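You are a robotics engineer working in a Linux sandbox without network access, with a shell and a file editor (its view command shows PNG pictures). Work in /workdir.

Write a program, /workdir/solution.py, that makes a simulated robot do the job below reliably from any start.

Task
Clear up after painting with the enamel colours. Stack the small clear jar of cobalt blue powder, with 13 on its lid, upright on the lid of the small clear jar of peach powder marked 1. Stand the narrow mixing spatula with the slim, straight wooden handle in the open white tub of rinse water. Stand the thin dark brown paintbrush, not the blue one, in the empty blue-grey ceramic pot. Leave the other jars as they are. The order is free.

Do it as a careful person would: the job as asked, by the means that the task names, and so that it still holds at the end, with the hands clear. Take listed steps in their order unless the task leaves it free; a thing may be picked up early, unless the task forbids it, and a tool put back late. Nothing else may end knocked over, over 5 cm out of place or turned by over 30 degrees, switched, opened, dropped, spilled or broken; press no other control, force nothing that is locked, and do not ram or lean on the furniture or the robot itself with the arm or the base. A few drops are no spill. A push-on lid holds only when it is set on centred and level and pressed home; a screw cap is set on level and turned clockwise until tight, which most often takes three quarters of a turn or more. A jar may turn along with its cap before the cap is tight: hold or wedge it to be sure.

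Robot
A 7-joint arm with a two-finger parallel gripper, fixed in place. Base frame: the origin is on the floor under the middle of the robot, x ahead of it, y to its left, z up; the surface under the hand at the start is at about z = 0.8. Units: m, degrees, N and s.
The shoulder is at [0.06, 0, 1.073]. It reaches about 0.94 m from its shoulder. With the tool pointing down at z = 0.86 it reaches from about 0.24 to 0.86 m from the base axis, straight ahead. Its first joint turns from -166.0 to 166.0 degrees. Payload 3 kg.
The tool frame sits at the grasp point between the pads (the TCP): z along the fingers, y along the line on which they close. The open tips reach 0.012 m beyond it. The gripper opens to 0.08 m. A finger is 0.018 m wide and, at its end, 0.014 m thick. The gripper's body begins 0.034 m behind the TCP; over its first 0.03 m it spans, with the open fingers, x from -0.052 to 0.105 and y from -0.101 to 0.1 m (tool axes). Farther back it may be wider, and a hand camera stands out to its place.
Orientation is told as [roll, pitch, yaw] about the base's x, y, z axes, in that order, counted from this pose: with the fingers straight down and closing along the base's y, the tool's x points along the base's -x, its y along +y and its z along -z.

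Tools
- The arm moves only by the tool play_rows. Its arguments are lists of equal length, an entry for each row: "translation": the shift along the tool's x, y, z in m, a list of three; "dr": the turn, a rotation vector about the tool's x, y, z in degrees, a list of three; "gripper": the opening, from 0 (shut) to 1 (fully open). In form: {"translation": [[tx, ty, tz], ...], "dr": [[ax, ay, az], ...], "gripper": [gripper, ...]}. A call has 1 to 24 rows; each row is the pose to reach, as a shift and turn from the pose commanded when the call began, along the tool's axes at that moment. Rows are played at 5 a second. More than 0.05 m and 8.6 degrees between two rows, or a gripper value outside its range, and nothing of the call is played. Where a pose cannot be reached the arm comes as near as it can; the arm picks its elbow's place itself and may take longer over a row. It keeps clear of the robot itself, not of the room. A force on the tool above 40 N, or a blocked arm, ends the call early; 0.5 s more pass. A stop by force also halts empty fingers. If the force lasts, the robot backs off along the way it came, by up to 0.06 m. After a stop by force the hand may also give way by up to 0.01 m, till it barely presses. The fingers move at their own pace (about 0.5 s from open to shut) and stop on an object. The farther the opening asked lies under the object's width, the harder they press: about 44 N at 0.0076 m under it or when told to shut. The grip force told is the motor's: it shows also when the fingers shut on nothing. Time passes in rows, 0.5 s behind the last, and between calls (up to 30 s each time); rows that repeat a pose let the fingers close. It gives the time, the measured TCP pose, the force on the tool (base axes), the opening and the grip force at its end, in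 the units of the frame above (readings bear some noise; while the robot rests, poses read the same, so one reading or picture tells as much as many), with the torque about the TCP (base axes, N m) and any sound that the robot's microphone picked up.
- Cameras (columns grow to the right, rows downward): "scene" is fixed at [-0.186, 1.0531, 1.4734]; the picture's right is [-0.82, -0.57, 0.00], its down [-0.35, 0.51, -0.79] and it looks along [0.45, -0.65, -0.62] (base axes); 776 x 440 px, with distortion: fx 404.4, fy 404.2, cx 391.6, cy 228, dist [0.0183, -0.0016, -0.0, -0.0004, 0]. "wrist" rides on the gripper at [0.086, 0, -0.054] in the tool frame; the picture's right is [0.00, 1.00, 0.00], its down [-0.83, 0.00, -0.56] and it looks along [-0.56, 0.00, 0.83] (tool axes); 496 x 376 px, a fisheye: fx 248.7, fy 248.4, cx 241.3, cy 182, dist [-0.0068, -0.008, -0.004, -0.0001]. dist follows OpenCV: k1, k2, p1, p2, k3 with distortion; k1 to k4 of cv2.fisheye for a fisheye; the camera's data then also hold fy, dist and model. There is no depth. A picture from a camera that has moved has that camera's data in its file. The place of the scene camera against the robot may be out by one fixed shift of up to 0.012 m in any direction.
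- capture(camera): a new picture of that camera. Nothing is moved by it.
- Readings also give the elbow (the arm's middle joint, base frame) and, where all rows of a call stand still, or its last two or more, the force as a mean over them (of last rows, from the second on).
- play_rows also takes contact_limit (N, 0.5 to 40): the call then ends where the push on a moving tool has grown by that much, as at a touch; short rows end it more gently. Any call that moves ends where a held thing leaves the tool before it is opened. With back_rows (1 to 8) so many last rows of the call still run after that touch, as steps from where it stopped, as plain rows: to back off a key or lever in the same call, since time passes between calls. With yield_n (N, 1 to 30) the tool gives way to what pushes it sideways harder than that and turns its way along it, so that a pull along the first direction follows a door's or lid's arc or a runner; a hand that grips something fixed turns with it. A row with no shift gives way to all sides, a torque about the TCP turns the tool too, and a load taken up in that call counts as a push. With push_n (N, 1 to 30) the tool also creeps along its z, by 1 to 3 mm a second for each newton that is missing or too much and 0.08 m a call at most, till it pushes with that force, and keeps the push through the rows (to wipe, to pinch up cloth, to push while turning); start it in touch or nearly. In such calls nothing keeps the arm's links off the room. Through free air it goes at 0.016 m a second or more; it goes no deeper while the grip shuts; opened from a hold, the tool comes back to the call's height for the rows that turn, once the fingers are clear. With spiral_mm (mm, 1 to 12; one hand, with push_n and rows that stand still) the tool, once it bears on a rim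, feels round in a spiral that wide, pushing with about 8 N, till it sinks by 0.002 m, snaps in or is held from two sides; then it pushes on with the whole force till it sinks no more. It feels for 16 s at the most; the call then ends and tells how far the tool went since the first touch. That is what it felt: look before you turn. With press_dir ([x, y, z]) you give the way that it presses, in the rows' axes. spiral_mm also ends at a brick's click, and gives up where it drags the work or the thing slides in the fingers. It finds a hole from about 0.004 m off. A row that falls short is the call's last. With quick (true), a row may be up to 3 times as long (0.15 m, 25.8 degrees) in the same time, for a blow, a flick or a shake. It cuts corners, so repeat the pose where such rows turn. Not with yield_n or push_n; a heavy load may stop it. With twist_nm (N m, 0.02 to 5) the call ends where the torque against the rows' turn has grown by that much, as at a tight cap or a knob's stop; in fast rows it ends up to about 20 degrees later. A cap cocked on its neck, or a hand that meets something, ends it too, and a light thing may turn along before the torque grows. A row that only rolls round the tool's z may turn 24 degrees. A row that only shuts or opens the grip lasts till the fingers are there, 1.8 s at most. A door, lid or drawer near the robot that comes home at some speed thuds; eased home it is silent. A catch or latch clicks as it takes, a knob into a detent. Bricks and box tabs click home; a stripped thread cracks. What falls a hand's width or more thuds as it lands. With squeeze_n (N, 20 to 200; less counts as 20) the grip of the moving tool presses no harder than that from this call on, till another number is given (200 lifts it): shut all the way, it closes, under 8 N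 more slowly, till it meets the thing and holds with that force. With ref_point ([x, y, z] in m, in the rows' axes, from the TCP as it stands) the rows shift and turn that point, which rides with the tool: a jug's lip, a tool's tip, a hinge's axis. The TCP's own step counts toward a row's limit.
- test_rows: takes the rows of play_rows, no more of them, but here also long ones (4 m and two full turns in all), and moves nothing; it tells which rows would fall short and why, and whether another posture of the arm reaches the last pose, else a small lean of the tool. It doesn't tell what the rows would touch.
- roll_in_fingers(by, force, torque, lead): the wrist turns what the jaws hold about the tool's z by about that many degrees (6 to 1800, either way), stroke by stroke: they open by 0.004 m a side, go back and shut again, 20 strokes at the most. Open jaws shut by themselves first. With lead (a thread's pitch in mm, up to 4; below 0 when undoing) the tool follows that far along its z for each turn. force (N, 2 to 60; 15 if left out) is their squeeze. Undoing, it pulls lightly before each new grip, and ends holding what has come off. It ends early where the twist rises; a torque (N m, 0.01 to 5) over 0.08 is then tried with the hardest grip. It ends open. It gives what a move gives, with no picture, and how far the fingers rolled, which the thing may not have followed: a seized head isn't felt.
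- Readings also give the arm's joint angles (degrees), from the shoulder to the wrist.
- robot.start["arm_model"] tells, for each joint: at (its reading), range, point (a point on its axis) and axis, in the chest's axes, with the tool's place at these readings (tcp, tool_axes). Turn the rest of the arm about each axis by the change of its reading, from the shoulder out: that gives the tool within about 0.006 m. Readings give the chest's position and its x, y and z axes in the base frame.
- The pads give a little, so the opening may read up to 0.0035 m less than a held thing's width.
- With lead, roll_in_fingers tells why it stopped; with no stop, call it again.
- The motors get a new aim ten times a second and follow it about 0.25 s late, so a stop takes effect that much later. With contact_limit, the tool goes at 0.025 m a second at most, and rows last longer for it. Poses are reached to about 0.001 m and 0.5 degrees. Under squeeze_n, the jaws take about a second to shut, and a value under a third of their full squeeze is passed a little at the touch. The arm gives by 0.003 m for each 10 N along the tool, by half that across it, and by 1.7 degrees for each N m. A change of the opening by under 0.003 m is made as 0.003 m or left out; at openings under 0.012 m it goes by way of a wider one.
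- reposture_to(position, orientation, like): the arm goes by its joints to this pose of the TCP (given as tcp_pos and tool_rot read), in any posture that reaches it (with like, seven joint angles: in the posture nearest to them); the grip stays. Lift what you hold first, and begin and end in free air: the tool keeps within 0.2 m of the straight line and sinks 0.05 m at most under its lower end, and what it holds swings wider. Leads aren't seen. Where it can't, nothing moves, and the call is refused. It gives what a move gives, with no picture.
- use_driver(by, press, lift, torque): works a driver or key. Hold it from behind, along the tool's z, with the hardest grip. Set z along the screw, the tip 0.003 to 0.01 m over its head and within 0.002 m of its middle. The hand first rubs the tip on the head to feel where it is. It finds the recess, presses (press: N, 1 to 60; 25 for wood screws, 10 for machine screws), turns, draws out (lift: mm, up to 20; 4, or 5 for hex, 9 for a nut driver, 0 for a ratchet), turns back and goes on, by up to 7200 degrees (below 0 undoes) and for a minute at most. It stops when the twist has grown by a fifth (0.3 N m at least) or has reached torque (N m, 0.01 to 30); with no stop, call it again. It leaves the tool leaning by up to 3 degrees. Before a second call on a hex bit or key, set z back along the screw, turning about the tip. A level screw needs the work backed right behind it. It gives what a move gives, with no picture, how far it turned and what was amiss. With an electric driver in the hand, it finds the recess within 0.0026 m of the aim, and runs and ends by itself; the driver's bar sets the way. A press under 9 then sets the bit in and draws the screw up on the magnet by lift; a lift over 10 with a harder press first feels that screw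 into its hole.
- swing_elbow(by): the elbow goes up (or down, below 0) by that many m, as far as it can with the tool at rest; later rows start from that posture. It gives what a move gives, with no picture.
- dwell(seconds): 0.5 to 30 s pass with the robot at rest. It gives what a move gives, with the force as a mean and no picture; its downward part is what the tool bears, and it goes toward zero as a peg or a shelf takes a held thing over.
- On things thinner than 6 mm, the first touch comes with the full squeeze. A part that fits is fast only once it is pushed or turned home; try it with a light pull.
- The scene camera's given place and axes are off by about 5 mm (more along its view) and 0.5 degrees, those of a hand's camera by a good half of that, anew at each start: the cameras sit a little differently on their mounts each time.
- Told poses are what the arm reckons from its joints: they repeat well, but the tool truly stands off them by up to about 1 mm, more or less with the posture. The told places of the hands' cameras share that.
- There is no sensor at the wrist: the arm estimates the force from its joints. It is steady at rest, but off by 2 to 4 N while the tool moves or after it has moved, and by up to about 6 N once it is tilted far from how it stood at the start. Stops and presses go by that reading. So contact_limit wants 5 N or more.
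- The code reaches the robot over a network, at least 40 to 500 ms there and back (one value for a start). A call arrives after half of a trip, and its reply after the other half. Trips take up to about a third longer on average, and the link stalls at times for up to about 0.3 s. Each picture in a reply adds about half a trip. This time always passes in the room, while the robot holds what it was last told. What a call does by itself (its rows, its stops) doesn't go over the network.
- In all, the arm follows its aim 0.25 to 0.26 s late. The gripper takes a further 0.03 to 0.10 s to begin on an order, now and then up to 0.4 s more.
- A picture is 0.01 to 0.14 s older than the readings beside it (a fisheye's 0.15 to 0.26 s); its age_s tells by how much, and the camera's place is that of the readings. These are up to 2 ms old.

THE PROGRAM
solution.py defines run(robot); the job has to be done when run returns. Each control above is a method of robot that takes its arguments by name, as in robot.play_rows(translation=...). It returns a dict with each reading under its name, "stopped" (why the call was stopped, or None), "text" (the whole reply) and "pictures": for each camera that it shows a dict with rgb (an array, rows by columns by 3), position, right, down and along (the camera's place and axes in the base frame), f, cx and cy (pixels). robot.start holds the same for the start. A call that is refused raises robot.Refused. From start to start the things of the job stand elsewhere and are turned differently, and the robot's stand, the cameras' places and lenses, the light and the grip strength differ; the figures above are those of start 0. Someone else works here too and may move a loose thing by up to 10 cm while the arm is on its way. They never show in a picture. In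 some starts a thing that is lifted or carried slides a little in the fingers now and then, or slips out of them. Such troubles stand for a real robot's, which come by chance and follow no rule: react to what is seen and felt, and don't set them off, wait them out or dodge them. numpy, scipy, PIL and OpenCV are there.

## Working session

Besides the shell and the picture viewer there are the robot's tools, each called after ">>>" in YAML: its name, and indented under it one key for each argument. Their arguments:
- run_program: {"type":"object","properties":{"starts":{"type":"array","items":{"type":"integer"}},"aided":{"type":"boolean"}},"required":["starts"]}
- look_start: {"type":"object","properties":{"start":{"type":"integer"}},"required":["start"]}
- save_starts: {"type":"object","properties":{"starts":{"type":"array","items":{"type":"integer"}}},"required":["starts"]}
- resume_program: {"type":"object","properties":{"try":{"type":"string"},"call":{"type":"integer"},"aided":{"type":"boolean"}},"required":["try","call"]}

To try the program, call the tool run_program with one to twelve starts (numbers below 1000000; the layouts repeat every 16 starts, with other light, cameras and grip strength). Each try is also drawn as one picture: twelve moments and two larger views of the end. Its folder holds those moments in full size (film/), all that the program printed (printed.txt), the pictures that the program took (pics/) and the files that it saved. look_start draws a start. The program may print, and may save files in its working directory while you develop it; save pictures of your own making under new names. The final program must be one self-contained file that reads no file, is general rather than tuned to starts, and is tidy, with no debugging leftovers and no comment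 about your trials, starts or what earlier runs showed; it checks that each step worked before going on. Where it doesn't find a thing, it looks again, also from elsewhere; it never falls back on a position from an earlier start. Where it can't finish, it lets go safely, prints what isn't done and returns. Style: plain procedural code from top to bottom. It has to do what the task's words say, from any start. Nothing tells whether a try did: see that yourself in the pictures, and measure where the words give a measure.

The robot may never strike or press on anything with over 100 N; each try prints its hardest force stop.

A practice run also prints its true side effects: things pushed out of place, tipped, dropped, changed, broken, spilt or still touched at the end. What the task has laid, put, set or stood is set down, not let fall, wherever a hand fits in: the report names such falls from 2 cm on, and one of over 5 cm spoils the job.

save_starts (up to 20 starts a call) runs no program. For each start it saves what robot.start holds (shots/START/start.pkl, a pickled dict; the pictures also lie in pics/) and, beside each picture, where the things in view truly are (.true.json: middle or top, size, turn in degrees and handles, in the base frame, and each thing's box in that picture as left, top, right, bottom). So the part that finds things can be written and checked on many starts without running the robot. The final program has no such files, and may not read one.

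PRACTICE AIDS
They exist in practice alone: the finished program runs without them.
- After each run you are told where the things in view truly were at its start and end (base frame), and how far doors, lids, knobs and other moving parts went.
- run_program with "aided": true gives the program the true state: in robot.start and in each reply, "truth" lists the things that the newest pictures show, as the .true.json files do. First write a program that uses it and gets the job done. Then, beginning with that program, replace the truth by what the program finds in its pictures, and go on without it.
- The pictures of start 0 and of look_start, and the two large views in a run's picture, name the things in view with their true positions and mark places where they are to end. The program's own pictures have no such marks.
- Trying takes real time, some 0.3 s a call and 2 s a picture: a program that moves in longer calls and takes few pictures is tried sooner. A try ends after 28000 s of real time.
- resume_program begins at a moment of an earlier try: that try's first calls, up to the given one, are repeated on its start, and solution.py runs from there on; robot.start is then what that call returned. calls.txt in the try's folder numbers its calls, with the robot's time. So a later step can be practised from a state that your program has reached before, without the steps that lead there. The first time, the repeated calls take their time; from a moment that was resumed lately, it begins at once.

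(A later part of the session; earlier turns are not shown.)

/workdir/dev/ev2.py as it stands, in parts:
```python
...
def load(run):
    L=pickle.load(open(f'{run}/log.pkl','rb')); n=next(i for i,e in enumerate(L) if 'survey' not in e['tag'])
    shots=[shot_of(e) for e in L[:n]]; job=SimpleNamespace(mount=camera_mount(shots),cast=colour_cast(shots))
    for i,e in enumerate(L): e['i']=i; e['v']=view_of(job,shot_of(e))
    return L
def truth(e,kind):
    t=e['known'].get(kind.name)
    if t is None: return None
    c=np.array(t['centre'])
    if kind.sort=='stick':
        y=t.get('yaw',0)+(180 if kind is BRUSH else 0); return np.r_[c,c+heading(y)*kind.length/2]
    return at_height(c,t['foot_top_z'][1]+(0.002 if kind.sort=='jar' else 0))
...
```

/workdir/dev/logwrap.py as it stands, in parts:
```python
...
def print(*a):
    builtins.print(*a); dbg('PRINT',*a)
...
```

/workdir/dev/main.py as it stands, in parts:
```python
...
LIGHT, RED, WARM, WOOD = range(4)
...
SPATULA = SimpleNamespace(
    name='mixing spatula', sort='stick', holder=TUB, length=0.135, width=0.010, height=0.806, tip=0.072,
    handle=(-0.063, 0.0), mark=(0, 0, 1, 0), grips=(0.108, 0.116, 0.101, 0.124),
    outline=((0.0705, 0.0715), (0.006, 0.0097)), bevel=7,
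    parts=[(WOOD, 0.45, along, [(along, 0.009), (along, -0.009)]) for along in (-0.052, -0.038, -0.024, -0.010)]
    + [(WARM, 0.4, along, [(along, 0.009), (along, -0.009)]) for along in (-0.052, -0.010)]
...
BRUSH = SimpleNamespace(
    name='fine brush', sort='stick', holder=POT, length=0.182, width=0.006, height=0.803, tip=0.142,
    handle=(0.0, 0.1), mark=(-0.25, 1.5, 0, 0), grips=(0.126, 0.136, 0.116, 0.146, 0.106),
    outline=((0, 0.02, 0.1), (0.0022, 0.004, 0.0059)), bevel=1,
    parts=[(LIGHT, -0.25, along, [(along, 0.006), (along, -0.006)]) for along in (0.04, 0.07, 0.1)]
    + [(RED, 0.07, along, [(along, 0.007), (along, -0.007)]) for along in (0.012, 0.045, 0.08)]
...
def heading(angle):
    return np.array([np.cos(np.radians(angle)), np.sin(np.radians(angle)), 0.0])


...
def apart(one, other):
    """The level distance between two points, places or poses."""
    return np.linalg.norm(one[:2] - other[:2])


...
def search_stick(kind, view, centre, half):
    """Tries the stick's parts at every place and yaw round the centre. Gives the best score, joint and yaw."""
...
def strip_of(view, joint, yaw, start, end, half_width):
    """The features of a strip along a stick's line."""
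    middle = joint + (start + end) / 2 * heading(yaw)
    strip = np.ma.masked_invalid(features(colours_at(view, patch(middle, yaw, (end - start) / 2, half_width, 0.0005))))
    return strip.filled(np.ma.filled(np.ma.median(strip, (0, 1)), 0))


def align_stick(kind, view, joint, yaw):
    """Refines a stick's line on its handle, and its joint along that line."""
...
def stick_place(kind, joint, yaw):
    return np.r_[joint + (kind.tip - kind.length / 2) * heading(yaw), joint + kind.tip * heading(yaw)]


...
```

```bash
cd /workdir && cat -n dev/main.py | sed -n 480,960p
```

```text
   480	    ahead = heading(bearing(view['tool_axes'][:, 1]) - 90)
   481	    rims = (top + np.outer([1, -1], kind.holder.lip * ahead) - view['at']) @ view['tool_axes']
   482	    far, near = np.arctan2(rims[:, 0], rims[:, 2])
   483	    shown = fit_held_stick(kind, view, hold[None])[1]
   484	    mouth, wall = [part.filled(0).sum() / (part.count() + 3)
   485	                   for part in (shown[(FAN > far + 0.025) & (FAN < near - 0.025)], shown[FAN > near + 0.025])]
   486	    return mouth > 0.47 and wall < 0.62 and ring_map(view, top, kind.holder.lip, 0.008, 0.001)[0].max() > 0.3
   487	
   488	
   489	# SPOT gives rough guesses from a survey; FIND gives an exact place, or None, from one close view.
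   490	SPOT = {'holder': spot_holder, 'jar': spot_jar, 'stick': spot_stick}
   491	FIND = {'holder': find_holder, 'jar': find_jar, 'stick': find_stick}
   492	
   493	
   494	# ---------------------------------------------------------------- moving
   495	
   496	def take_reading(job, reply, commanded=None):
   497	    """Notes what the robot reads, and the pose and roll that the next rows count from."""
   498	    yaw, roll, tilt = Rotation.from_euler('xyz', reply['tool_rot'], degrees=True).as_euler('ZXY', degrees=True)
   499	    job.point, job.axes, job.gap = np.array(reply['tcp_pos']), axes_of(yaw, tilt, roll), reply['finger_gap']
   500	    if commanded is None:
   501	        commanded = np.r_[job.point, job.pose[3] + (yaw - job.pose[3] + 180) % 360 - 180, tilt, roll]
   502	    job.pose, job.roll = commanded[:5], commanded[5]
   503	
   504	
   505	def move(job, goal, opening=None, pace=0.03, **limits):
   506	    """Goes straight to a point or pose, by pace in each row. Tells whether it got there."""
   507	    job.opening = job.opening if opening is None else opening
   508	    start, goal = np.r_[job.pose, job.roll], np.r_[goal, job.pose[len(goal):], 0]
   509	    way = goal - start
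   510	    count = int(max(np.linalg.norm(way[:3]) / pace, np.linalg.norm(way[3:]) / 7)) + 1
   511	    poses = np.linspace(start, goal, count + 1)
   512	    for first in range(0, count, 23):
   513	        start, *rows = poses[first:first + 24]
   514	        rows.append(rows[-1])
   515	        axes = axes_of(*start[3:])
   516	        turns = Rotation.from_matrix([axes.T @ axes_of(*row[3:]) for row in rows])
   517	        reply = job.robot.play_rows(translation=((rows - start)[:, :3] @ axes).tolist(),
   518	                                    dr=turns.as_rotvec(degrees=True).tolist(),
   519	                                    gripper=[float(job.opening / OPEN)] * len(rows), **limits)
   520	        if reply['stopped'] or 'out of reach' in reply['text']:
   521	            take_reading(job, reply)
   522	            return False
   523	        take_reading(job, reply, rows[-1])
   524	    return True
   525	
   526	
   527	def shut(job, force):
   528	    move(job, job.pose, 0, squeeze_n=force)
   529	    move(job, job.pose)
   530	    move(job, job.pose)
   531	
   532	
   533	def rise(job, z):
   534	    if job.pose[2] < min(z, CRUISE) - 0.005:
   535	        move(job, at_height(job.pose, min(z, CRUISE)), pace=0.02)
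   536	    if job.pose[2] < z - 0.005:
   537	        move(job, within_reach(at_height(job.pose, z)))
   538	
   539	
   540	def travel(job, pose):
   541	    """Goes to a pose in free air: straight if it is near and the way is clear, else over the top of everything."""
   542	    near = apart(pose, job.pose) < 0.15 and abs(pose[3] - job.pose[3]) < 100
   543	    if near and job.pose[2] > 0.9 and clearance_on_way(job, pose) > 0.02:
   544	        return move(job, pose)
   545	    rise(job, HIGH)
   546	    above = within_reach(at_height(pose, max(pose[2], HIGH)))
   547	    ahead = azimuth(above)
   548	    orientation = Rotation.from_matrix(axes_of(*pose[3:]) @ TOOL_DOWN).as_euler('xyz', degrees=True)
   549	    posture = np.array([ahead, 25, 0, 85, 0, 70, np.clip(ahead - pose[3], -200, 110)])
   550	    try:
   551	        reply = job.robot.reposture_to(position=above[:3].tolist(), orientation=orientation.tolist(),
   552	                                       like=posture.tolist())
   553	    except job.robot.Refused:
   554	        return False
   555	    take_reading(job, reply, None if reply['stopped'] else np.r_[above, 0])
   556	    return not reply['stopped'] and move(job, pose)
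   557	
   558	
   559	# ---------------------------------------------------------------- looking
   560	
   561	def snapshot(job):
   562	    picture = job.robot.capture(camera='wrist')['pictures']['wrist']
   563	    return dict(picture, tool_at=job.point, tool_axes=job.axes, gap=job.gap)
   564	
   565	
   566	def look(job):
   567	    return view_of(job, snapshot(job))
   568	
   569	
   570	def look_at(job, target, distance, turn):
   571	    """Takes a view of a point from as nearly above as the arm reaches, turned by so much from straight ahead."""
   572	    yaw = azimuth(target) + turn
   573	    sight = CAMERA_AXES @ [0.35 if job.opening == 0 else 0, 0, 1]
   574	    for tilt in range(20, -41, -5):
   575	        pose = make_pose(target[:3] - axes_of(yaw, tilt) @ (CAMERA_AT + distance * sight), yaw, tilt)
   576	        pose[2] = max(pose[2], 0.91)
   577	        if reachable(pose):
   578	            break
   579	    while clearance(job, within_reach(pose)) < 0.035:
   580	        pose[2] += 0.01
   581	    travel(job, within_reach(pose))
   582	    return look(job)
   583	
   584	
   585	def survey(job, spread, stands):
   586	    """Takes pictures along an arc over the table, by turns from each stand."""
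   587	    shots = []
   588	    for ahead, (radius, z, tilt) in zip(job.aim + np.arange(-spread, spread + 1, 10), itertools.cycle(stands)):
   589	        if travel(job, make_pose(at_height(SHOULDER + radius * heading(ahead), z), ahead, tilt)):
   590	            shots.append(snapshot(job))
   591	    return shots
   592	
   593	
   594	def note(job, kind, place):
   595	    job.places[kind.name] = place
   596	    if kind.sort == 'holder':
   597	        job.tall[kind.name] = (place, kind.radius)
   598	
   599	
   600	def close_in(job, kind, guess):
   601	    """Looks round a guess from several sides, until two views agree on where the thing is."""
   602	    sightings = []
   603	    for count, turn in enumerate((-30, 30, 0, -60, 60)):
   604	        if count == 2 and not sightings:
   605	            break
   606	        view = look_at(job, guess, VIEW_DISTANCE[kind.sort], turn)
   607	        place = FIND[kind.sort](kind, view, guess)
   608	        if place is None:
   609	            continue
   610	        for earlier, earlier_view in sightings:
   611	            if np.linalg.norm(place - earlier) < AGREEMENT[kind.sort]:
   612	                job.close_views = [earlier_view, view]
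   613	                return (place + earlier) / 2
   614	        sightings.append((place, view))
   615	        guess = place
   616	    return None
   617	
   618	
   619	def guesses_for(job, kind):
   620	    """Where to look for a thing: where it last was, where the survey shows it, then where new surveys do."""
   621	    if kind.name in job.places:
   622	        yield job.places[kind.name]
   623	    for search in (None, CLOSE_SURVEY, WIDE_SURVEY):
   624	        if search:
   625	            job.views = [view_of(job, shot) for shot in survey(job, *search)] or job.views
   626	        tried = []
   627	        for guess in SPOT[kind.sort](kind, job.views):
   628	            new = all(apart(guess, other) > 0.03 for other in tried)
   629	            if new and len(tried) < 4 and 0.25 < apart(guess, SHOULDER) < 0.95:
   630	                tried.append(guess)
   631	                yield guess
   632	
   633	
   634	def locate(job, kind):
   635	    for guess in guesses_for(job, kind):
   636	        place = close_in(job, kind, guess)
   637	        if place is not None:
   638	            note(job, kind, place)
   639	            return place
   640	    print(f'The {kind.name} was not found.')
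   641	    return None
   642	
   643	
   644	def look_again(job, kind):
   645	    """Looks for a thing from where the hand is. Tells whether it is still where it was.
   646	
   647	    A thing that is located anew time after time, yet never shows from here, is in the end taken to be there.
   648	    """
   649	    before = job.places[kind.name]
   650	    place = FIND[kind.sort](kind, look(job), before)
   651	    if place is None:
   652	        job.unseen[kind.name] += 1
   653	        return job.unseen[kind.name] > 4
   654	    still = np.linalg.norm(place - before) < 1.5 * AGREEMENT[kind.sort]
   655	    if kind.sort == 'stick' or not still:
   656	        note(job, kind, place)
   657	    return still
   658	
   659	
   660	# ---------------------------------------------------------------- standing a stick in its holder
   661	
   662	def plan_stick_grip(job, kind, view):
   663	    """Chooses a grip with room for the hand and the fingers. Gives its pose and the opening to go down with."""
   664	    middle, tip = job.places[kind.name].reshape(2, 3)
   665	    yaw = bearing(tip - middle)
   666	    grips = np.roll(kind.grips, -job.blocked[kind.name])
   667	    plans = []
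   668	    for (rank, grip), skew, tilt in itertools.product(enumerate(grips), range(-40, 41, 8), (15, 25)):
   669	        point = tip - grip * heading(yaw)
   670	        hand_yaw = yaw + 180 + skew
   671	        half = kind.width / 2 + 0.011 * np.tan(np.radians(abs(skew)))
   672	        free = free_widths(view, point, hand_yaw, half)
   673	        right, left = np.where(free < FINGER - 0.002, 0.003, np.clip((free - FINGER - 0.001) / 2.5, 0.0012, 0.005))
   674	        pose = make_pose(at_height(point + (left - right) / 2 * heading(hand_yaw + 90), TABLE + 0.015), hand_yaw, tilt)
   675	        cost = (0.2 * rank + abs(skew) / 8 + 1.5 * (tilt > 15) + 200 * np.maximum(FINGER + 0.007 - free, 0).sum()
   676	                + 1000 * max(0.010 - clearance(job, pose), 0) + 100 * (not reachable(at_height(pose, TABLE + 0.065))))
   677	        plans.append((cost, pose, 2 * half + left + right))
   678	    return min(plans, key=lambda plan: plan[0])[1:]
   679	
   680	
   681	def holds_stick(job, kind):
   682	    return 0.002 < job.gap < kind.width + 0.003
   683	
   684	
   685	def take_stick(job, kind):
   686	    """Takes the stick near its upper end. Gives how it is held, or None if it is not."""
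   687	    pose, _ = plan_stick_grip(job, kind, job.close_views[-1])
   688	    if not (travel(job, within_reach(at_height(pose, CRUISE))) and look_again(job, kind)):
   689	        return None
   690	    above = look(job)
   691	    pose, _ = plan_stick_grip(job, kind, above)
   692	    move(job, within_reach(at_height(pose, CRUISE)), 0.05)
   693	    if not (move(job, pose[:3] + 0.04 * UP, pace=0.005, contact_limit=10) and look_again(job, kind)):
   694	        return None
   695	    pose, opening = plan_stick_grip(job, kind, above)
   696	    if clearance_on_way(job, at_height(pose, job.pose[2])) < 0.003:
   697	        return None
   698	    move(job, at_height(pose, job.pose[2]), opening, pace=0.01)
   699	    if move(job, pose[:3] + 0.004 * UP, pace=0.002, contact_limit=8):
   700	        move(job, pose[:3] - 0.003 * UP, pace=0.0007, contact_limit=6)
   701	    if job.pose[2] > pose[2] + 0.0025:
   702	        job.blocked[kind.name] += 1
   703	        if job.blocked[kind.name] < 4 or job.pose[2] > pose[2] + 0.03:
   704	            return None
   705	    move(job, job.pose[:3] + 0.0005 * UP)
   706	    shut(job, 200)
   707	    if not holds_stick(job, kind):
   708	        move(job, job.pose, opening)
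   709	        return None
   710	    job.origin = job.pose
   711	    hold = np.array([job.pose[4], apart(job.places[kind.name][3:], job.pose[:3] + job.axes @ PINCH)])
   712	    move(job, job.pose[:3] + 0.025 * UP, pace=0.008)
   713	    move(job, within_reach(at_height(job.pose, CRUISE + 0.04)), pace=0.02)
   714	    return hold if holds_stick(job, kind) else None
   715	
   716	
   717	def sight_holder(job, kind, yaw):
   718	    """With the stick in hand, makes sure of where its holder stands now."""
   719	    for side in (1, -1):
   720	        top = job.places[kind.holder.name]
   721	        beside = top - 0.04 * heading(yaw) + side * 0.065 * heading(yaw + 90)
   722	        move(job, within_reach(make_pose(at_height(beside, 1.0), yaw, 0)), pace=0.025)
   723	        if not holds_stick(job, kind):
   724	            return False
   725	        if look_again(job, kind.holder):
   726	            return True
   727	    return locate(job, kind.holder) is not None and holds_stick(job, kind)
   728	
   729	
   730	def stick_pose(hold, point, yaw, back):
   731	    """The pose that holds a stick leaning a little away from the hand, with its end so far short of a point."""
   732	    slant, reach = hold
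   733	    tilt = max(slant - 75, -65)
   734	    end = PINCH + reach * heading(slant)[[0, 2, 1]]
   735	    return make_pose(point - back * heading(yaw) - axes_of(yaw, tilt) @ end, yaw, tilt)
   736	
   737	
   738	def insert_stick(job, kind, hold, turn):
   739	    """Turns the stick nearly upright and lowers it into its holder. Tells whether its end rests on the bottom."""
   740	    holder = kind.holder
   741	    yaw = azimuth(job.places[holder.name]) + turn
   742	    if not sight_holder(job, kind, yaw):
   743	        return False
   744	    top = job.places[holder.name]
   745	
   746	    # The stick may have turned or slid in the fingers, so the aim is corrected until a new look changes it no more.
   747	    holds = np.array(list(itertools.product(range(5, 76), hold[1] + np.linspace(-0.012, 0.012, 17))))
   748	    for _ in range(3):
   749	        if not (move(job, stick_pose(hold, top + 0.035 * UP, yaw, 0.005), pace=0.02) and holds_stick(job, kind)):
   750	            return False
   751	        earlier, hold = hold, fit_held_stick(kind, look(job), holds)[0]
   752	        if abs(hold[0] - earlier[0]) < 4:
   753	            break
   754	
   755	    # The stick is first dipped so far that the camera sees the holder's mouth, and only then lowered to the bottom.
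   756	    over = stick_pose(hold, top + 0.02 * UP, yaw, 0.005)
   757	    dipped = stick_pose(hold, top - np.clip(hold[1] - 0.085, 0.03, 0.06) * UP, yaw, 0.008)
   758	    bottom = stick_pose(hold, at_height(top, holder.floor), yaw, 0.012)
   759	    if move(job, over, pace=0.01) and move(job, dipped, pace=0.004, contact_limit=6):
   760	        seen = dips_into(kind, look(job), top, hold)
   761	        job.unseen[kind.name] += not seen
   762	        if seen or job.unseen[kind.name] > 6:
   763	            if move(job, bottom[:3] + 0.012 * UP, pace=0.004, contact_limit=6):
   764	                move(job, bottom[:3] - 0.012 * UP, pace=0.0015, contact_limit=6)
   765	            if abs(job.pose[2] - bottom[2]) < 0.018 and holds_stick(job, kind):
   766	                return True
   767	    move(job, at_height(job.pose, over[2] + 0.025), pace=0.01)
   768	    return False
   769	
   770	
   771	def lay_back(job, opening):
   772	    """Sets what is held down where it was taken from."""
   773	    if job.pose[2] > CRUISE:
   774	        move(job, within_reach(at_height(job.origin, CRUISE + 0.03)), pace=0.02)
   775	    else:
   776	        move(job, at_height(job.origin, job.pose[2]), pace=0.01, contact_limit=8)
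   777	    move(job, job.origin[:3] + 0.006 * UP, pace=0.004, contact_limit=8)
   778	    move(job, job.origin[:3] - 0.002 * UP, pace=0.0007, contact_limit=6)
   779	    move(job, job.pose, opening)
   780	
   781	
   782	def stand_stick(job, kind):
   783	    """One try at standing a stick in its holder. Tells whether its things were found."""
   784	    if locate(job, kind.holder) is None or locate(job, kind) is None:
   785	        return False
   786	    hold = take_stick(job, kind)
   787	    if hold is None:
   788	        return True
   789	    for turn in (60, 80, 45):
   790	        inserted = insert_stick(job, kind, hold, turn)
   791	        if inserted:
   792	            move(job, at_height(job.pose, max(job.pose[2] + 0.001, kind.holder.top + 0.017)), pace=0.005)
   793	            move(job, job.pose, kind.width + 0.016)
   794	            move(job, job.pose[:3] - 0.05 * job.axes[:, 2] + 0.02 * UP, pace=0.02)
   795	        if inserted or not holds_stick(job, kind):
   796	            # Until a look tells, the stick may stand in the holder or have slipped out near here.
   797	            top = job.places[kind.holder.name]
   798	            job.tall[kind.name] = (at_height(top, kind.holder.floor + 0.95 * kind.length), 0.45 * kind.length)
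   799	            job.places[kind.name] = np.tile(at_height(job.point, kind.height), 2)
   800	            move(job, within_reach(np.r_[at_height(job.pose[:3], HIGH), job.pose[3], -20]))
   801	            return True
   802	    lay_back(job, kind.width + 0.005)
   803	    return True
   804	
   805	
   806	def stick_stands(job, kind):
   807	    """Tells whether the stick is seen to stand out of its holder."""
   808	    if kind.name not in job.tall:
   809	        return False
   810	    top = job.places[kind.holder.name]
   811	    views = [look_at(job, top, 0.26, turn) for turn in (-30, 30, 0)]
   812	    if np.median([standing_evidence(kind, view, top) for view in views], 0).max() > 0.25:
   813	        return True
   814	    del job.tall[kind.name]
   815	    return False
   816	
   817	
   818	# ---------------------------------------------------------------- stacking the jars
   819	
   820	def plan_jar_grip(job, lid, base):
   821	    """Chooses the yaw and offset that leave most room for the fingers and the hand, with the base in view."""
   822	    others = np.reshape(neighbours(job.close_views, lid), (-1, 3))
   823	    plans = []
   824	    for yaw, shift in itertools.product(range(0, 360, 2), np.linspace(-0.003, 0.003, 5)):
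   825	        pose = make_pose(lid - 0.0045 * UP + shift * heading(yaw), yaw, 0)
   826	        along, across = np.abs((others - shift * heading(yaw)) @ np.transpose([heading(yaw), heading(yaw + 90)])).T
   827	        room = np.hypot(np.maximum(along - 0.009, 0), np.maximum(np.abs(across - 0.031) - FINGER / 2, 0)) - JAR_RADIUS
   828	        cost = (-1000 * room.min(initial=0.008) + 300 * abs(shift) + 1000 * max(0.012 - clearance(job, pose), 0)
   829	                + 0.5 * (heading(yaw) @ (base - lid) > 0) + 0.001 * abs(pose[3] - azimuth(pose) - 45))
   830	        plans.append((cost, pose))
   831	    return min(plans, key=lambda plan: plan[0])[1]
   832	
   833	
   834	def holds_jar(job):
   835	    return abs(job.gap - 2 * JAR_RADIUS) < 0.006
   836	
   837	
   838	def take_jar(job, lid, base):
   839	    """Takes jar 13 and lifts it just over the lids. Gives its foot in the tool's axes, or None if it is not held."""
   840	    pose = plan_jar_grip(job, lid, base)
   841	    pose[3] += (0, 6, -6)[job.blocked[COBALT.name] % 3]
   842	    if not (travel(job, at_height(pose, 0.915)) and move(job, job.pose, 0.06)
   843	            and move(job, pose[:3] + 0.04 * UP, pace=0.005, contact_limit=10) and look_again(job, COBALT)):
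   844	        return None
   845	    move(job, job.pose, 0.048)
   846	    if not move(job, pose, pace=0.002, contact_limit=6):
   847	        job.blocked[COBALT.name] += 1
   848	        return None
   849	    shut(job, 25)
   850	    if not holds_jar(job):
   851	        move(job, job.pose, 0.048)
   852	        return None
   853	    job.origin = job.pose
   854	    held = axes_of(*job.pose[3:]).T @ (lid - JAR_HEIGHT * UP - job.pose[:3]) * [1, 0, 1]
   855	    move(job, job.pose[:3] + 0.028 * UP, pace=0.006)
   856	    return held if holds_jar(job) else None
   857	
   858	
   859	def carry_jar(job, pose):
   860	    """Carries the jar to a pose just over the lids, or higher where the hand has to pass something tall."""
   861	    if clearance_on_way(job, pose) < min(0.01, clearance(job, pose) - 0.001):
   862	        move(job, at_height(job.pose, 0.865), pace=0.008)
   863	        move(job, at_height(pose, 0.865), pace=0.012)
   864	    return move(job, pose, pace=0.005, contact_limit=8) and holds_jar(job)
   865	
   866	
   867	def sight_base(job):
   868	    """With jar 13 in hand, makes sure of where jar 1 stands now."""
   869	    if look_again(job, PEACH):
   870	        return True
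   871	    base = job.places[PEACH.name]
   872	    away = bearing(job.pose[:3] - base)
   873	    poses = [make_pose(at_height(base + 0.07 * heading(yaw), z), yaw, 0)
   874	             for z in (job.pose[2], 0.865) for yaw in away + np.r_[0, 30, -30, 60, -60]]
   875	    return carry_jar(job, max(poses, key=lambda pose: min(clearance(job, pose), 0.012))) and look_again(job, PEACH)
   876	
   877	
   878	def set_jar_down(job, held):
   879	    """Sets the jar down on jar 1. Tells whether it came to rest at the height of that lid."""
   880	    base = job.places[PEACH.name]
   881	    poses = [make_pose(base - axes_of(yaw, 0) @ held, yaw, 0) for yaw in job.pose[3] + np.arange(-180, 180, 5)]
   882	    pose = max(poses, key=lambda pose: min(clearance(job, pose), 0.02) - 2e-5 * abs(pose[3] - job.pose[3]))
   883	    over = at_height(pose, pose[2] + 0.008)
   884	    if carry_jar(job, over) and not move(job, pose[:3] - 0.008 * UP, pace=0.001, contact_limit=6):
   885	        return holds_jar(job)
   886	    move(job, at_height(job.pose, over[2] + 0.005), pace=0.005)
   887	    return False
   888	
   889	
   890	def stack_jar(job, kind):
   891	    """One try at stacking jar 13 on jar 1. Tells whether both were found."""
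   892	    covered = kind.name in job.tall and apart(job.places[kind.name], job.places[PEACH.name]) < JAR_RADIUS
   893	    job.tall.pop(kind.name, None)
   894	    if not covered and locate(job, PEACH) is None:
   895	        return False
   896	    lid = locate(job, kind)
   897	    if lid is None:
   898	        return False
   899	    held = take_jar(job, lid, job.places[PEACH.name])
   900	    if held is None:
   901	        return True
   902	    if sight_base(job) and set_jar_down(job, held):
   903	        move(job, job.pose, 0.044)
   904	        move(job, job.pose[:3] - 0.002 * UP, pace=0.001, contact_limit=6)
   905	        move(job, job.pose, 0.054)
   906	        move(job, job.pose[:3] + 0.03 * UP, pace=0.006)
   907	        job.places[kind.name] = job.places[PEACH.name] + JAR_HEIGHT * UP
   908	        job.tall[kind.name] = (job.places[kind.name], JAR_RADIUS)
   909	    elif holds_jar(job):
   910	        lay_back(job, 0.048)
   911	    return True
   912	
   913	
   914	def jar_is_stacked(job, kind):
   915	    """Tells whether lid 13 is seen one jar above the place of lid 1."""
   916	    if kind.name not in job.tall:
   917	        return False
   918	    lid = locate(job, kind)
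   919	    return lid is not None and np.linalg.norm(lid - JAR_HEIGHT * UP - job.places[PEACH.name]) < 0.005
   920	
   921	
   922	# ---------------------------------------------------------------- the job
   923	
   924	def work_at(job, kind, work, is_done):
   925	    """Tries a step until a look shows that it holds."""
   926	    for _ in range(10):
   927	        if is_done(job, kind):
   928	            return True
   929	        found = work(job, kind)
   930	        rise(job, CRUISE)
   931	        move(job, job.pose, OPEN)
   932	        if not found:
   933	            return False
   934	    return is_done(job, kind)
   935	
   936	
   937	def run(robot):
   938	    job = SimpleNamespace(robot=robot, pose=np.zeros(5), opening=OPEN, places={}, tall={},
   939	                          blocked=Counter(), unseen=Counter())
   940	    take_reading(job, robot.start)
   941	
   942	    # The fixed camera is aimed at the work, which tells where to begin the search.
   943	    scene = robot.start['pictures']['scene']
   944	    watched = scene['position'] + scene['along'] * (TABLE - scene['position'][2]) / scene['along'][2]
   945	    job.aim = np.clip(azimuth(watched), -45, 45)
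   946	    shots = survey(job, *FIRST_SURVEY)
   947	    job.mount, job.cast = camera_mount(shots), colour_cast(shots)
   948	    job.views = [view_of(job, shot) for shot in shots]
   949	    locate(job, POT)
   950	
   951	    # The brush comes last, as it stands tallest. The second round checks that each step still holds.
   952	    steps = [('stand the spatula in the tub of rinse water', SPATULA, stand_stick, stick_stands),
   953	             ('stack jar 13 on jar 1', COBALT, stack_jar, jar_is_stacked),
   954	             ('stand the brush in the pot', BRUSH, stand_stick, stick_stands)]
   955	    for _ in range(2):
   956	        left = [words for words, *step in steps if not work_at(job, *step)]
   957	    rise(job, HIGH + 0.05)
   958	    print('Not done: ' + '; '.join(left) + '.' if left else 'All three steps are done and checked.')
```

```bash
cd /workdir && ls dev runs; cat dev/ev2.py; cat dev/mk.sh; cat dev/logwrap.py dev/logwrap2.py dev/faults2.py dev/probe2.py; cat dev/s2.sh
```

```text
dev:
ba.pkl
ba.py
cam.py
cmp.py
collect_held.py
ev.py
ev2.py
evj.py
evj2.py
evs.py
exp1.py
fails.py
faults.py
faults2.py
fing.py
head.py
held
held.py
heldB.py
heldfit.py
heldprof.py
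heldprof2.py
heldshow.py
kin.py
labels.pkl
lib.py
logwrap.py
logwrap2.py
main.py
main_v1.py
main_v2.py
main_v3.py
mk.sh
mkheld.py
mkset.py
mont.py
parts.py
probe.py
probe2.py
proto.py
s2.sh
see.py
set
show.py
side.py
stk.py
summ.py
t.py
t1.py
t2.pkl
t2.py
t3.py
t4.py
t5.py
t6.py
t7.py
t8.py
t9.py
tab.py
vis.py

runs:
002_start5
003_start5
004_start2
005_start16
005_start19
005_start21
005_start22
005_start23
005_start24
005_start25
005_start27
006_start21
006_start22
007_start32
007_start38
007_start42
008_start33
008_start34
008_start35
008_start36
008_start37
008_start39
008_start40
008_start41
008_start43
008_start44
008_start45
008_start46
009_start47
009_start48
009_start57
010_start49
010_start50
010_start51
010_start52
010_start53
010_start54
010_start55
010_start56
011_start58
011_start59
011_start60
011_start61
012_start53
013_start53
013_start54
013_start62
013_start63
014_start64
014_start65
014_start66
014_start67
014_start68
014_start69
015_start70
015_start71
015_start72
015_start73
015_start74
015_start75
015_start76
015_start77
015_start78
015_start79
015_start80
015_start81
016_start106
016_start122
016_start82
016_start83
016_start84
016_start85
016_start86
016_start87
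016_start88
016_start89
016_start90
016_start91
017_start100
017_start101
017_start102
017_start103
017_start92
017_start93
017_start94
017_start95
017_start96
017_start97
017_start98
017_start99
018_start94
018_start97
019_start97
020_start97
021_start130
021_start131
021_start134
021_start135
021_start139
021_start141
022_start147
022_start152
022_start153
023_start147
023_start152
023_start153
import sys; sys.path.insert(0,'dev')
import pickle, glob, time, numpy as np
from PIL import Image, ImageDraw
import main
from main import *
KINDS={k.name:k for k in (TUB,POT,COBALT,PEACH,SPATULA,BRUSH)}
def shot_of(e):
    s=e['state']; return dict(e['pic'],tool_at=np.array(s['tcp_pos']),tool_axes=Rotation.from_euler('xyz',s['tool_rot'],degrees=True).as_matrix()@TOOL_DOWN,gap=s['finger_gap'])
def load(run):
    L=pickle.load(open(f'{run}/log.pkl','rb')); n=next(i for i,e in enumerate(L) if 'survey' not in e['tag'])
    shots=[shot_of(e) for e in L[:n]]; job=SimpleNamespace(mount=camera_mount(shots),cast=colour_cast(shots))
    for i,e in enumerate(L): e['i']=i; e['v']=view_of(job,shot_of(e))
    return L
def truth(e,kind):
    t=e['known'].get(kind.name)
    if t is None: return None
    c=np.array(t['centre'])
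    if kind.sort=='stick':
        y=t.get('yaw',0)+(180 if kind is BRUSH else 0); return np.r_[c,c+heading(y)*kind.length/2]
    return at_height(c,t['foot_top_z'][1]+(0.002 if kind.sort=='jar' else 0))
def sheet(ims,cols,out='view/a.png',labels=None):
    ims=[Image.fromarray(np.clip(np.nan_to_num(i),0,255).astype(np.uint8)) for i in ims]
    w=max(i.width for i in ims); h=max(i.height for i in ims); M=Image.new('RGB',(w*cols,h*((len(ims)+cols-1)//cols)))
    for k,i in enumerate(ims):
        if labels: ImageDraw.Draw(i).text((2,2),labels[k],fill=(255,255,0))
        M.paste(i,((k%cols)*w,(k//cols)*h))
    M.save(out)
cd /workdir; cat dev/main.py dev/logwrap.py dev/logwrap2.py > solution.py; python3 -c "import solution"


# ---------------- development wrapper ----------------
import builtins, pickle, inspect, traceback, time
_T={}; _LOG=[]; _S={}
_KEY=('cobalt blue powder jar','peach powder jar','mixing spatula','rinse water tub','fine brush','brush pot')
def dbg(*a):
    with open('log.txt','a') as f: builtins.print(*a,file=f)
def print(*a):
    builtins.print(*a); dbg('PRINT',*a)
def _where():
    return '/'.join(f'{f.function}:{f.lineno}' for f in reversed(inspect.stack(0)[2:12]) if f.function not in('run','_run','<module>','call','_where','<lambda>','_run_code','_run_module_as_main','move','g','work_at','<listcomp>','look','snapshot'))
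def _note(r,tag):
    s=_S['r']; held=s['finger_gap']<0.042 and s['grasp_force']>10
    for t in r.get('truth') or []:
        n=t['name']
        if n=='jar lid' or 'paper' in n: continue
        R=Rotation.from_euler('xyz',s['tool_rot'],degrees=True).as_matrix()@np.diag([-1,1,-1.]); loc=R.T@(np.array(t['centre'])-s['tcp_pos'])
        if held and n in _KEY[::2] and np.linalg.norm(loc)<0.08:
            dbg('      held',n,np.round(loc*1000,1),'yaw',t.get('yaw'),'tilt',t.get('tilt'),t['foot_top_z'])
        elif n in _T and np.linalg.norm(np.subtract(t['centre'],_T[n]['centre']))>0.0025:
            dbg('      MOVED',n,_T[n]['centre'],_T[n].get('yaw'),'->',t['centre'],t.get('yaw'),t.get('tilt'))
        _T[n]=t
class _Proxy:
    def __init__(s,robot): s._r=robot; s.start=robot.start; s.Refused=robot.Refused; _S['r']=robot.start; _note(robot.start,'start')
    def __getattr__(s,name):
        def call(**kw):
            tag=_where()
            try: r=getattr(s._r,name)(**kw)
            except s.Refused as e: dbg('REFUSED',name,tag,e); raise
            if 'tcp_pos' in r:
                _S['r']=r
                dbg(f"{r['clock']:6.1f} {name[:5]} {tag[-70:]} p{np.round(r['tcp_pos'],4)} r{np.round(r['tool_rot'],0)} g{r['finger_gap']:.4f}/{r['grasp_force']:.0f} f{np.round(r['force'],0)} q{np.round(r['joint angles'],0)}".replace('. ',' ').replace('  ',' '))
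                x=[l for l in r['text'].split('\n') if any(w in l for w in('stopped','reach','sound','heard','short','left'))]
                if r['stopped'] or x: dbg('   !!',r['stopped'],x)
            _note(r,tag)
            if name=='capture':
                dbg(f'   pic {len(_LOG)} {tag[-70:]}')
                _LOG.append(dict(tag=tag,cam=kw['camera'],pic=r['pictures'][kw['camera']],truth=r.get('truth'),known=dict(_T),state={k:v for k,v in _S['r'].items() if k not in('pictures','truth')}))
            return r
        return call
_run=run
def run(robot):
    t0=time.process_time()
    try: _run(_Proxy(robot))
    except Exception: builtins.print(traceback.format_exc()); dbg(traceback.format_exc())
    finally:
        pickle.dump(_LOG,open('log.pkl','wb'))
        for n in _KEY: dbg('END',_T.get(n))
        dbg('cpu',time.process_time()-t0)

def _truth_place(kind):
    t=_T.get(kind.name)
    if t is None: return None
    c=np.array(t['centre'])
    if kind.sort=='stick':
        y=t.get('yaw',0)+(180 if kind is BRUSH else 0); return np.r_[c,c+heading(y)*kind.length/2]
    return at_height(c,t['foot_top_z'][1]+(0.002 if kind.sort=='jar' else 0))
def _wrap_find(f):
    def g(kind,view,guess):
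        p=f(kind,view,guess); t=_truth_place(kind)
        dbg('      FIND',kind.name,None if p is None else np.round(p,4),'err',None if p is None or t is None else np.round((p-t)*1000,1))
        if _LOG: _LOG[-1].setdefault('finds',[]).append((kind.name,guess,p))
        return p
    return g
for _k in FIND: FIND[_k]=_wrap_find(FIND[_k])
def _trace(name):
    f=globals()[name]
    def g(*a,**k):
        r=f(*a,**k); dbg('    >>',name,[x.name for x in a if hasattr(x,'name')],np.round(r,4) if isinstance(r,np.ndarray) else r); return r
    globals()[name]=g
for _n in ('plan_stick_grip','plan_jar_grip','neighbours','take_stick','insert_stick','sight_holder','stick_stands','take_jar','sight_base','set_jar_down','jar_is_stacked','look_again','locate','lay_back'): _trace(_n)
_ss=search_stick
def search_stick(kind,view,centre,half):
    r=_ss(kind,view,centre,half); dbg('      score %.2f'%r[0],np.round(r[1],3),r[2]); return r
_rm=ring_map
def ring_map(view,centre,radius,half,step):
    r=_rm(view,centre,radius,half,step)
    if half<0.2: dbg('      ring %.3f %.2f'%(half,r[0].max()))
    return r
_fh=fit_held_stick
def fit_held_stick(kind,view,holds):
    r=_fh(kind,view,holds)
    if len(holds)>1:
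        t=_T.get(kind.name); e=None
        if t:
            hand=np.degrees(np.arctan2(view['tool_axes'][2,0],-view['tool_axes'][2,2])); th=t['tilt']+hand
            c=view['tool_axes'].T@(np.array(t['centre'])-view['tool_at']); tip=c+kind.length/2*heading(th)[[0,2,1]]
            e=(round(th),np.round((PINCH+r[0][1]*heading(r[0][0])[[0,2,1]]-tip)*1000))
        dbg('      HOLD',kind.name,np.round(r[0],4),'true/err',e,'q %.2f'%r[1].mean())
    return r
_di=dips_into
def dips_into(kind,view,top,hold):
    ahead = heading(bearing(view['tool_axes'][:, 1]) - 90)
    rims = (top + np.outer([1, -1], kind.holder.lip * ahead) - view['at']) @ view['tool_axes']
    far, near = np.arctan2(rims[:, 0], rims[:, 2])
    shown = _fh(kind, view, hold[None])[1]
    v=[(round(part.filled(0).sum() / (part.count() + 3),2),part.count()) for part in (shown[(FAN > far + 0.025) & (FAN < near - 0.025)], shown[FAN > near + 0.025])]
    r=_di(kind,view,top,hold); dbg('      DIP',kind.name,[(float(a),int(b)) for a,b in v],r); return r

_F=Counter(); _rng=np.random.default_rng()
def _drop(job,what):
    dbg('PRINT fault drop',what,job.pose.round(3))
    move(job,job.pose,job.gap+0.008); move(job,job.pose[:3]+0.03*UP*(what=='jar')); move(job,job.pose,0); move(job,job.pose)
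_tj=take_jar
def take_jar(job,lid,base):
    h=_tj(job,lid,base)
    if h is not None and not _F['jar']:
        _F['jar']=1; move(job,job.pose[:3]+_rng.uniform(0,0.9)*(base-lid),pace=0.005); _drop(job,'jar')
    return h
_ts=take_stick
def take_stick(job,kind):
    h=_ts(job,kind)
    if h is not None and not _F[kind.name] and kind is SPATULA:
        _F[kind.name]=1
        top=job.places[kind.holder.name]; yaw=azimuth(top)+60
        goal=within_reach(make_pose(at_height(top-0.04*heading(yaw)+0.065*heading(yaw+90),1.0),yaw,0))
        move(job,job.pose+_rng.uniform(0.2,0.9)*(goal-job.pose)); _drop(job,kind.name)
    return h

def run(robot):
    job = SimpleNamespace(robot=robot, pose=np.zeros(5), opening=OPEN, places={}, tall={}, blocked=Counter(), unseen=Counter())
    take_reading(job, robot.start)
    scene = robot.start['pictures']['scene']
    watched = scene['position'] + scene['along'] * (TABLE - scene['position'][2]) / scene['along'][2]
    job.aim = np.clip(azimuth(watched), -45, 45)
    shots = survey(job, *FIRST_SURVEY)
    job.mount, job.cast = camera_mount(shots), colour_cast(shots)
    for n,t in sorted(dict(_T).items(), key=lambda x: azimuth(np.array(x[1]['centre']))):
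        s=sorted(t.get('size',[0,0,0])); c=np.array(t['centre'])
        if len(s)==3 and s[2]>0.07 and s[1]<0.06 and c[2]<0.83 and 0.25<apart(c,SHOULDER)<0.95:
            for turn in (-30,30):
                look_at(job,c,0.24,turn); _LOG[-1]['target']=(n,c)
python3 dev/summ.py "$@" | python3 -c "
import sys,re
for l in sys.stdin:
    l=l.rstrip()
    m=re.search(r'HOLD.*array\(\[(.*?)\]',l)
    if m:
        e=[float(x) for x in m.group(1).split(',')]; th=int(re.search(r'err \((\d+)',l).group(1))
        if max(map(abs,e))<8 and th<24: continue
    m=re.search(r'DIP.*\[\((.*?), \d+\), \((.*?), \d+\)\] True',l)
    if m and float(m.group(1))>0.6 and float(m.group(2))<0.52: continue
    if 'All three' in l or 'look_again' in l: continue
    m=re.match(r\"\s+t (\S+) .*scores \[(.*?)\] ring (.*?\]) (.*)\",l)
    if m: l='   t %s minscore %s %s %s'%(m.group(1),min(map(float,m.group(2).split(','))),m.group(3),list(eval(m.group(4)).values()))
    print(re.sub(r'array|mixing |fine | powder jar|true/err|and_stick:\d*/','',l)[:150])
"
```

```bash
cd /workdir && cat > dev/t10.py <<'E'
import sys; sys.path.insert(0,'dev')
from ev2 import *
for run in sorted(glob.glob('runs/023_*')):
    L=load(run)
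    for e in L:
        if 'target' not in e: continue
        n,c=e['target']; out=[]
        for kind in (SPATULA,BRUSH):
            s,j,y=search_stick(kind,e['v'],c,0.16); t=truth(e,kind)
            j,y=align_stick(kind,e['v'],j,y); p=stick_place(kind,j,y)
            ok=t is not None and apart(p,t)<0.08 and abs(np.cross(heading(y),p[:3]-t[:3])[2])<0.01
            w=np.percentile(strip_of(e['v'],j,y,-0.058,-0.005,0.0035)[...,WOOD],20)
            out.append(f"{kind.name[:6]} {s:.2f} {'TRUE ' if ok else 'false'} w{w:.2f}")
        print(run[-3:],e['i'],n[:22].ljust(22),*out,sep=' | ',flush=True)
E
python3 dev/t10.py
```

```text
147 | 13 | reading glasses        | mixing 0.71 false w0.00 | fine b 0.41 false w0.00
147 | 14 | reading glasses        | mixing 0.82 false w0.01 | fine b 0.40 false w0.00
147 | 15 | pipette                | mixing 0.14 false w0.00 | fine b 0.34 false w0.00
147 | 16 | pipette                | mixing 0.17 false w0.00 | fine b 0.41 false w0.00
147 | 17 | powder spoon           | mixing 0.27 false w0.00 | fine b 0.29 false w0.00
147 | 18 | powder spoon           | mixing 0.16 false w0.00 | fine b 0.15 false w0.00
147 | 19 | fine brush             | mixing 0.24 false w0.00 | fine b 0.92 TRUE  w0.00
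147 | 20 | fine brush             | mixing 0.92 TRUE  w0.87 | fine b 0.90 TRUE  w0.00
147 | 21 | mixing spatula         | mixing 0.90 TRUE  w0.94 | fine b 0.14 false w0.00
147 | 22 | mixing spatula         | mixing 0.91 TRUE  w0.95 | fine b 0.16 false w0.00
147 | 23 | red enamel sifter      | mixing 0.38 false w0.28 | fine b 0.37 false w0.00
147 | 24 | red enamel sifter      | mixing 0.25 false w0.29 | fine b 0.38 false w0.00
147 | 25 | copper plate           | mixing 0.22 false w0.10 | fine b 0.36 false w0.00
147 | 26 | copper plate           | mixing 0.21 false w0.00 | fine b 0.38 false w0.00
147 | 27 | steel burnisher        | mixing 0.30 false w0.26 | fine b 0.40 false w0.00
147 | 28 | steel burnisher        | mixing 0.34 false w0.24 | fine b 0.31 false w0.00
147 | 29 | grinding stone         | mixing 0.28 false w0.18 | fine b 0.24 false w0.00
147 | 30 | grinding stone         | mixing 0.33 false w0.20 | fine b 0.40 false w0.00
152 | 13 | reading glasses        | mixing 0.76 false w0.00 | fine b 0.42 false w0.00
152 | 14 | reading glasses        | mixing 0.82 false w0.01 | fine b 0.40 false w0.00
152 | 15 | powder spoon           | mixing 0.93 TRUE  w0.89 | fine b 0.28 false w0.00
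152 | 16 | powder spoon           | mixing 0.93 TRUE  w0.90 | fine b 0.22 false w0.00
152 | 17 | mixing spatula         | mixing 0.92 TRUE  w0.93 | fine b 0.27 false w0.00
152 | 18 | mixing spatula         | mixing 0.92 TRUE  w0.93 | fine b 0.25 false w0.00
152 | 19 | fine brush             | mixing 0.22 false w0.00 | fine b 0.93 TRUE  w0.00
152 | 20 | fine brush             | mixing 0.09 false w0.00 | fine b 0.90 TRUE  w0.00
152 | 21 | steel burnisher        | mixing 0.22 false w0.42 | fine b 0.28 false w0.00
152 | 22 | steel burnisher        | mixing 0.39 false w0.27 | fine b 0.35 false w0.00
153 | 13 | reading glasses        | mixing 0.74 false w0.00 | fine b 0.43 false w0.00
153 | 14 | reading glasses        | mixing 0.80 false w0.02 | fine b 0.42 false w0.00
153 | 15 | powder spoon           | mixing 0.93 TRUE  w0.82 | fine b 0.35 false w0.00
153 | 16 | powder spoon           | mixing 0.92 TRUE  w0.88 | fine b 0.18 false w0.00
153 | 17 | mixing spatula         | mixing 0.92 TRUE  w0.86 | fine b 0.26 false w0.00
153 | 18 | mixing spatula         | mixing 0.92 TRUE  w0.91 | fine b 0.27 false w0.00
153 | 19 | fine brush             | mixing 0.20 false w0.00 | fine b 0.93 TRUE  w0.00
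153 | 20 | fine brush             | mixing 0.10 false w0.00 | fine b 0.91 TRUE  w0.00
153 | 21 | red enamel sifter      | mixing 0.33 false w0.20 | fine b 0.40 false w0.00
153 | 22 | red enamel sifter      | mixing 0.26 false w0.29 | fine b 0.39 false w0.00
153 | 23 | steel burnisher        | mixing 0.25 false w0.30 | fine b 0.41 false w0.00
153 | 24 | steel burnisher        | mixing 0.33 false w0.20 | fine b 0.34 false w0.00
```

```bash
cd /workdir && for s in 130 131 134 135 139 141; do echo == $s; grep -E "PRINT|END.*(cobalt|peach|spatula)|MOVED (cobalt|peach)" runs/021_start$s/log.txt | cut -c1-260; done
```

```text
== 130
PRINT fault drop mixing spatula [ 0.648  0.094  0.995 68.673  3.878]
PRINT fault drop jar [ 0.549  0.36   0.844 46.     0.   ]
      MOVED cobalt blue powder jar [0.547, 0.358, 0.837] -90.0 -> [0.547, 0.358, 0.829] -90.0 0
PRINT The peach powder jar was not found.
PRINT The peach powder jar was not found.
PRINT Not done: stack jar 13 on jar 1.
END {'name': 'cobalt blue powder jar', 'centre': [0.547, 0.358, 0.829], 'size': [0.037, 0.037, 0.018], 'yaw': -90.0, 'tilt': 0, 'foot_top_z': [0.82, 0.837]}
END {'name': 'peach powder jar', 'centre': [0.533, 0.357, 0.809], 'size': [0.037, 0.037, 0.018], 'yaw': -90.0, 'tilt': 0, 'foot_top_z': [0.8, 0.818]}
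END {'name': 'mixing spatula', 'centre': [0.821, 0.021, 0.858], 'size': [0.135, 0.01, 0.008], 'yaw': -118.0, 'tilt': 56, 'foot_top_z': [0.8, 0.916]}
== 131
PRINT fault drop mixing spatula [ 0.514  0.219  0.988 23.925  9.28 ]
PRINT fault drop jar [ 0.558  0.264  0.844 50.     0.   ]
      MOVED cobalt blue powder jar [0.556, 0.263, 0.837] -90.0 -> [0.557, 0.262, 0.809] -93.0 0
      MOVED cobalt blue powder jar [0.483, 0.257, 0.837] -93.0 -> [0.481, 0.257, 0.833] -93.0 17
PRINT Not done: stand the spatula in the tub of rinse water.
END {'name': 'cobalt blue powder jar', 'centre': [0.48, 0.257, 0.833], 'size': [0.037, 0.037, 0.018], 'yaw': -93.0, 'tilt': 16, 'foot_top_z': [0.819, 0.847]}
END {'name': 'peach powder jar', 'centre': [0.482, 0.257, 0.809], 'size': [0.037, 0.037, 0.018], 'yaw': -90.0, 'tilt': 0, 'foot_top_z': [0.8, 0.818]}
END {'name': 'mixing spatula', 'centre': [0.497, 0.22, 0.823], 'size': [0.135, 0.01, 0.008], 'yaw': -90.0, 'tilt': 0, 'foot_top_z': [0.819, 0.828]}
== 134
PRINT fault drop mixing spatula [ 0.489  0.252  0.986 71.475 10.199]
PRINT fault drop jar [ 0.544  0.309  0.844 46.     0.   ]
      MOVED cobalt blue powder jar [0.542, 0.307, 0.836] -90.0 -> [0.542, 0.307, 0.829] -90.0 0
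PRINT The peach powder jar was not found.
PRINT The peach powder jar was not found.
PRINT Not done: stack jar 13 on jar 1.
END {'name': 'cobalt blue powder jar', 'centre': [0.542, 0.307, 0.829], 'size': [0.037, 0.037, 0.018], 'yaw': -90.0, 'tilt': 0, 'foot_top_z': [0.82, 0.837]}
END {'name': 'peach powder jar', 'centre': [0.533, 0.307, 0.809], 'size': [0.037, 0.037, 0.018], 'yaw': -90.0, 'tilt': 0, 'foot_top_z': [0.8, 0.818]}
END {'name': 'mixing spatula', 'centre': [0.651, -0.001, 0.858], 'size': [0.135, 0.01, 0.008], 'yaw': -123.0, 'tilt': 125, 'foot_top_z': [0.8, 0.916]}
== 135
PRINT fault drop mixing spatula [  0.464   0.144   0.988 -15.622   9.231]
PRINT fault drop jar [ 0.502  0.359  0.844 46.     0.   ]
      MOVED cobalt blue powder jar [0.5, 0.358, 0.837] -90.0 -> [0.5, 0.358, 0.829] -90.0 0
PRINT The peach powder jar was not found.
PRINT The peach powder jar was not found.
PRINT Not done: stack jar 13 on jar 1.
END {'name': 'cobalt blue powder jar', 'centre': [0.5, 0.358, 0.829], 'size': [0.037, 0.037, 0.018], 'yaw': -90.0, 'tilt': 0, 'foot_top_z': [0.82, 0.837]}
END {'name': 'peach powder jar', 'centre': [0.483, 0.357, 0.809], 'size': [0.037, 0.037, 0.018], 'yaw': -90.0, 'tilt': 0, 'foot_top_z': [0.8, 0.818]}
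END {'name': 'mixing spatula', 'centre': [0.587, 0.039, 0.858], 'size': [0.135, 0.01, 0.008], 'yaw': -115.0, 'tilt': 56, 'foot_top_z': [0.8, 0.916]}
== 139
PRINT fault drop mixing spatula [  0.428   0.441   0.997 114.392   2.533]
PRINT fault drop jar [ 0.214  0.653  0.844 94.     0.   ]
      MOVED cobalt blue powder jar [0.214, 0.651, 0.837] -45.0 -> [0.214, 0.651, 0.829] -45.0 0
      MOVED peach powder jar [0.195, 0.629, 0.809] -45.0 -> [0.193, 0.627, 0.809] -45.0 0
PRINT All three steps are done and checked.
END {'name': 'cobalt blue powder jar', 'centre': [0.193, 0.627, 0.829], 'size': [0.037, 0.037, 0.018], 'yaw': -45.0, 'tilt': 0, 'foot_top_z': [0.82, 0.837]}
END {'name': 'peach powder jar', 'centre': [0.193, 0.627, 0.809], 'size': [0.037, 0.037, 0.018], 'yaw': -45.0, 'tilt': 0, 'foot_top_z': [0.8, 0.818]}
END {'name': 'mixing spatula', 'centre': [0.499, 0.513, 0.858], 'size': [0.135, 0.01, 0.008], 'yaw': -71.0, 'tilt': 56, 'foot_top_z': [0.8, 0.916]}
== 141
PRINT fault drop mixing spatula [ 0.432  0.427  0.993 54.209  5.154]
PRINT fault drop jar [ 0.198  0.64   0.844 92.     0.   ]
      MOVED cobalt blue powder jar [0.199, 0.638, 0.837] -45.0 -> [0.198, 0.659, 0.819] -39.0 89
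PRINT The cobalt blue powder jar was not found.
PRINT The cobalt blue powder jar was not found.
PRINT Not done: stack jar 13 on jar 1.
END {'name': 'cobalt blue powder jar', 'centre': [0.199, 0.659, 0.819], 'size': [0.037, 0.037, 0.018], 'yaw': -39.0, 'tilt': 89, 'foot_top_z': [0.792, 0.845]}
END {'name': 'peach powder jar', 'centre': [0.16, 0.594, 0.809], 'size': [0.037, 0.037, 0.018], 'yaw': -45.0, 'tilt': 0, 'foot_top_z': [0.8, 0.818]}
END {'name': 'mixing spatula', 'centre': [0.56, 0.516, 0.858], 'size': [0.135, 0.01, 0.008], 'yaw': -77.0, 'tilt': 56, 'foot_top_z': [0.8, 0.916]}
```

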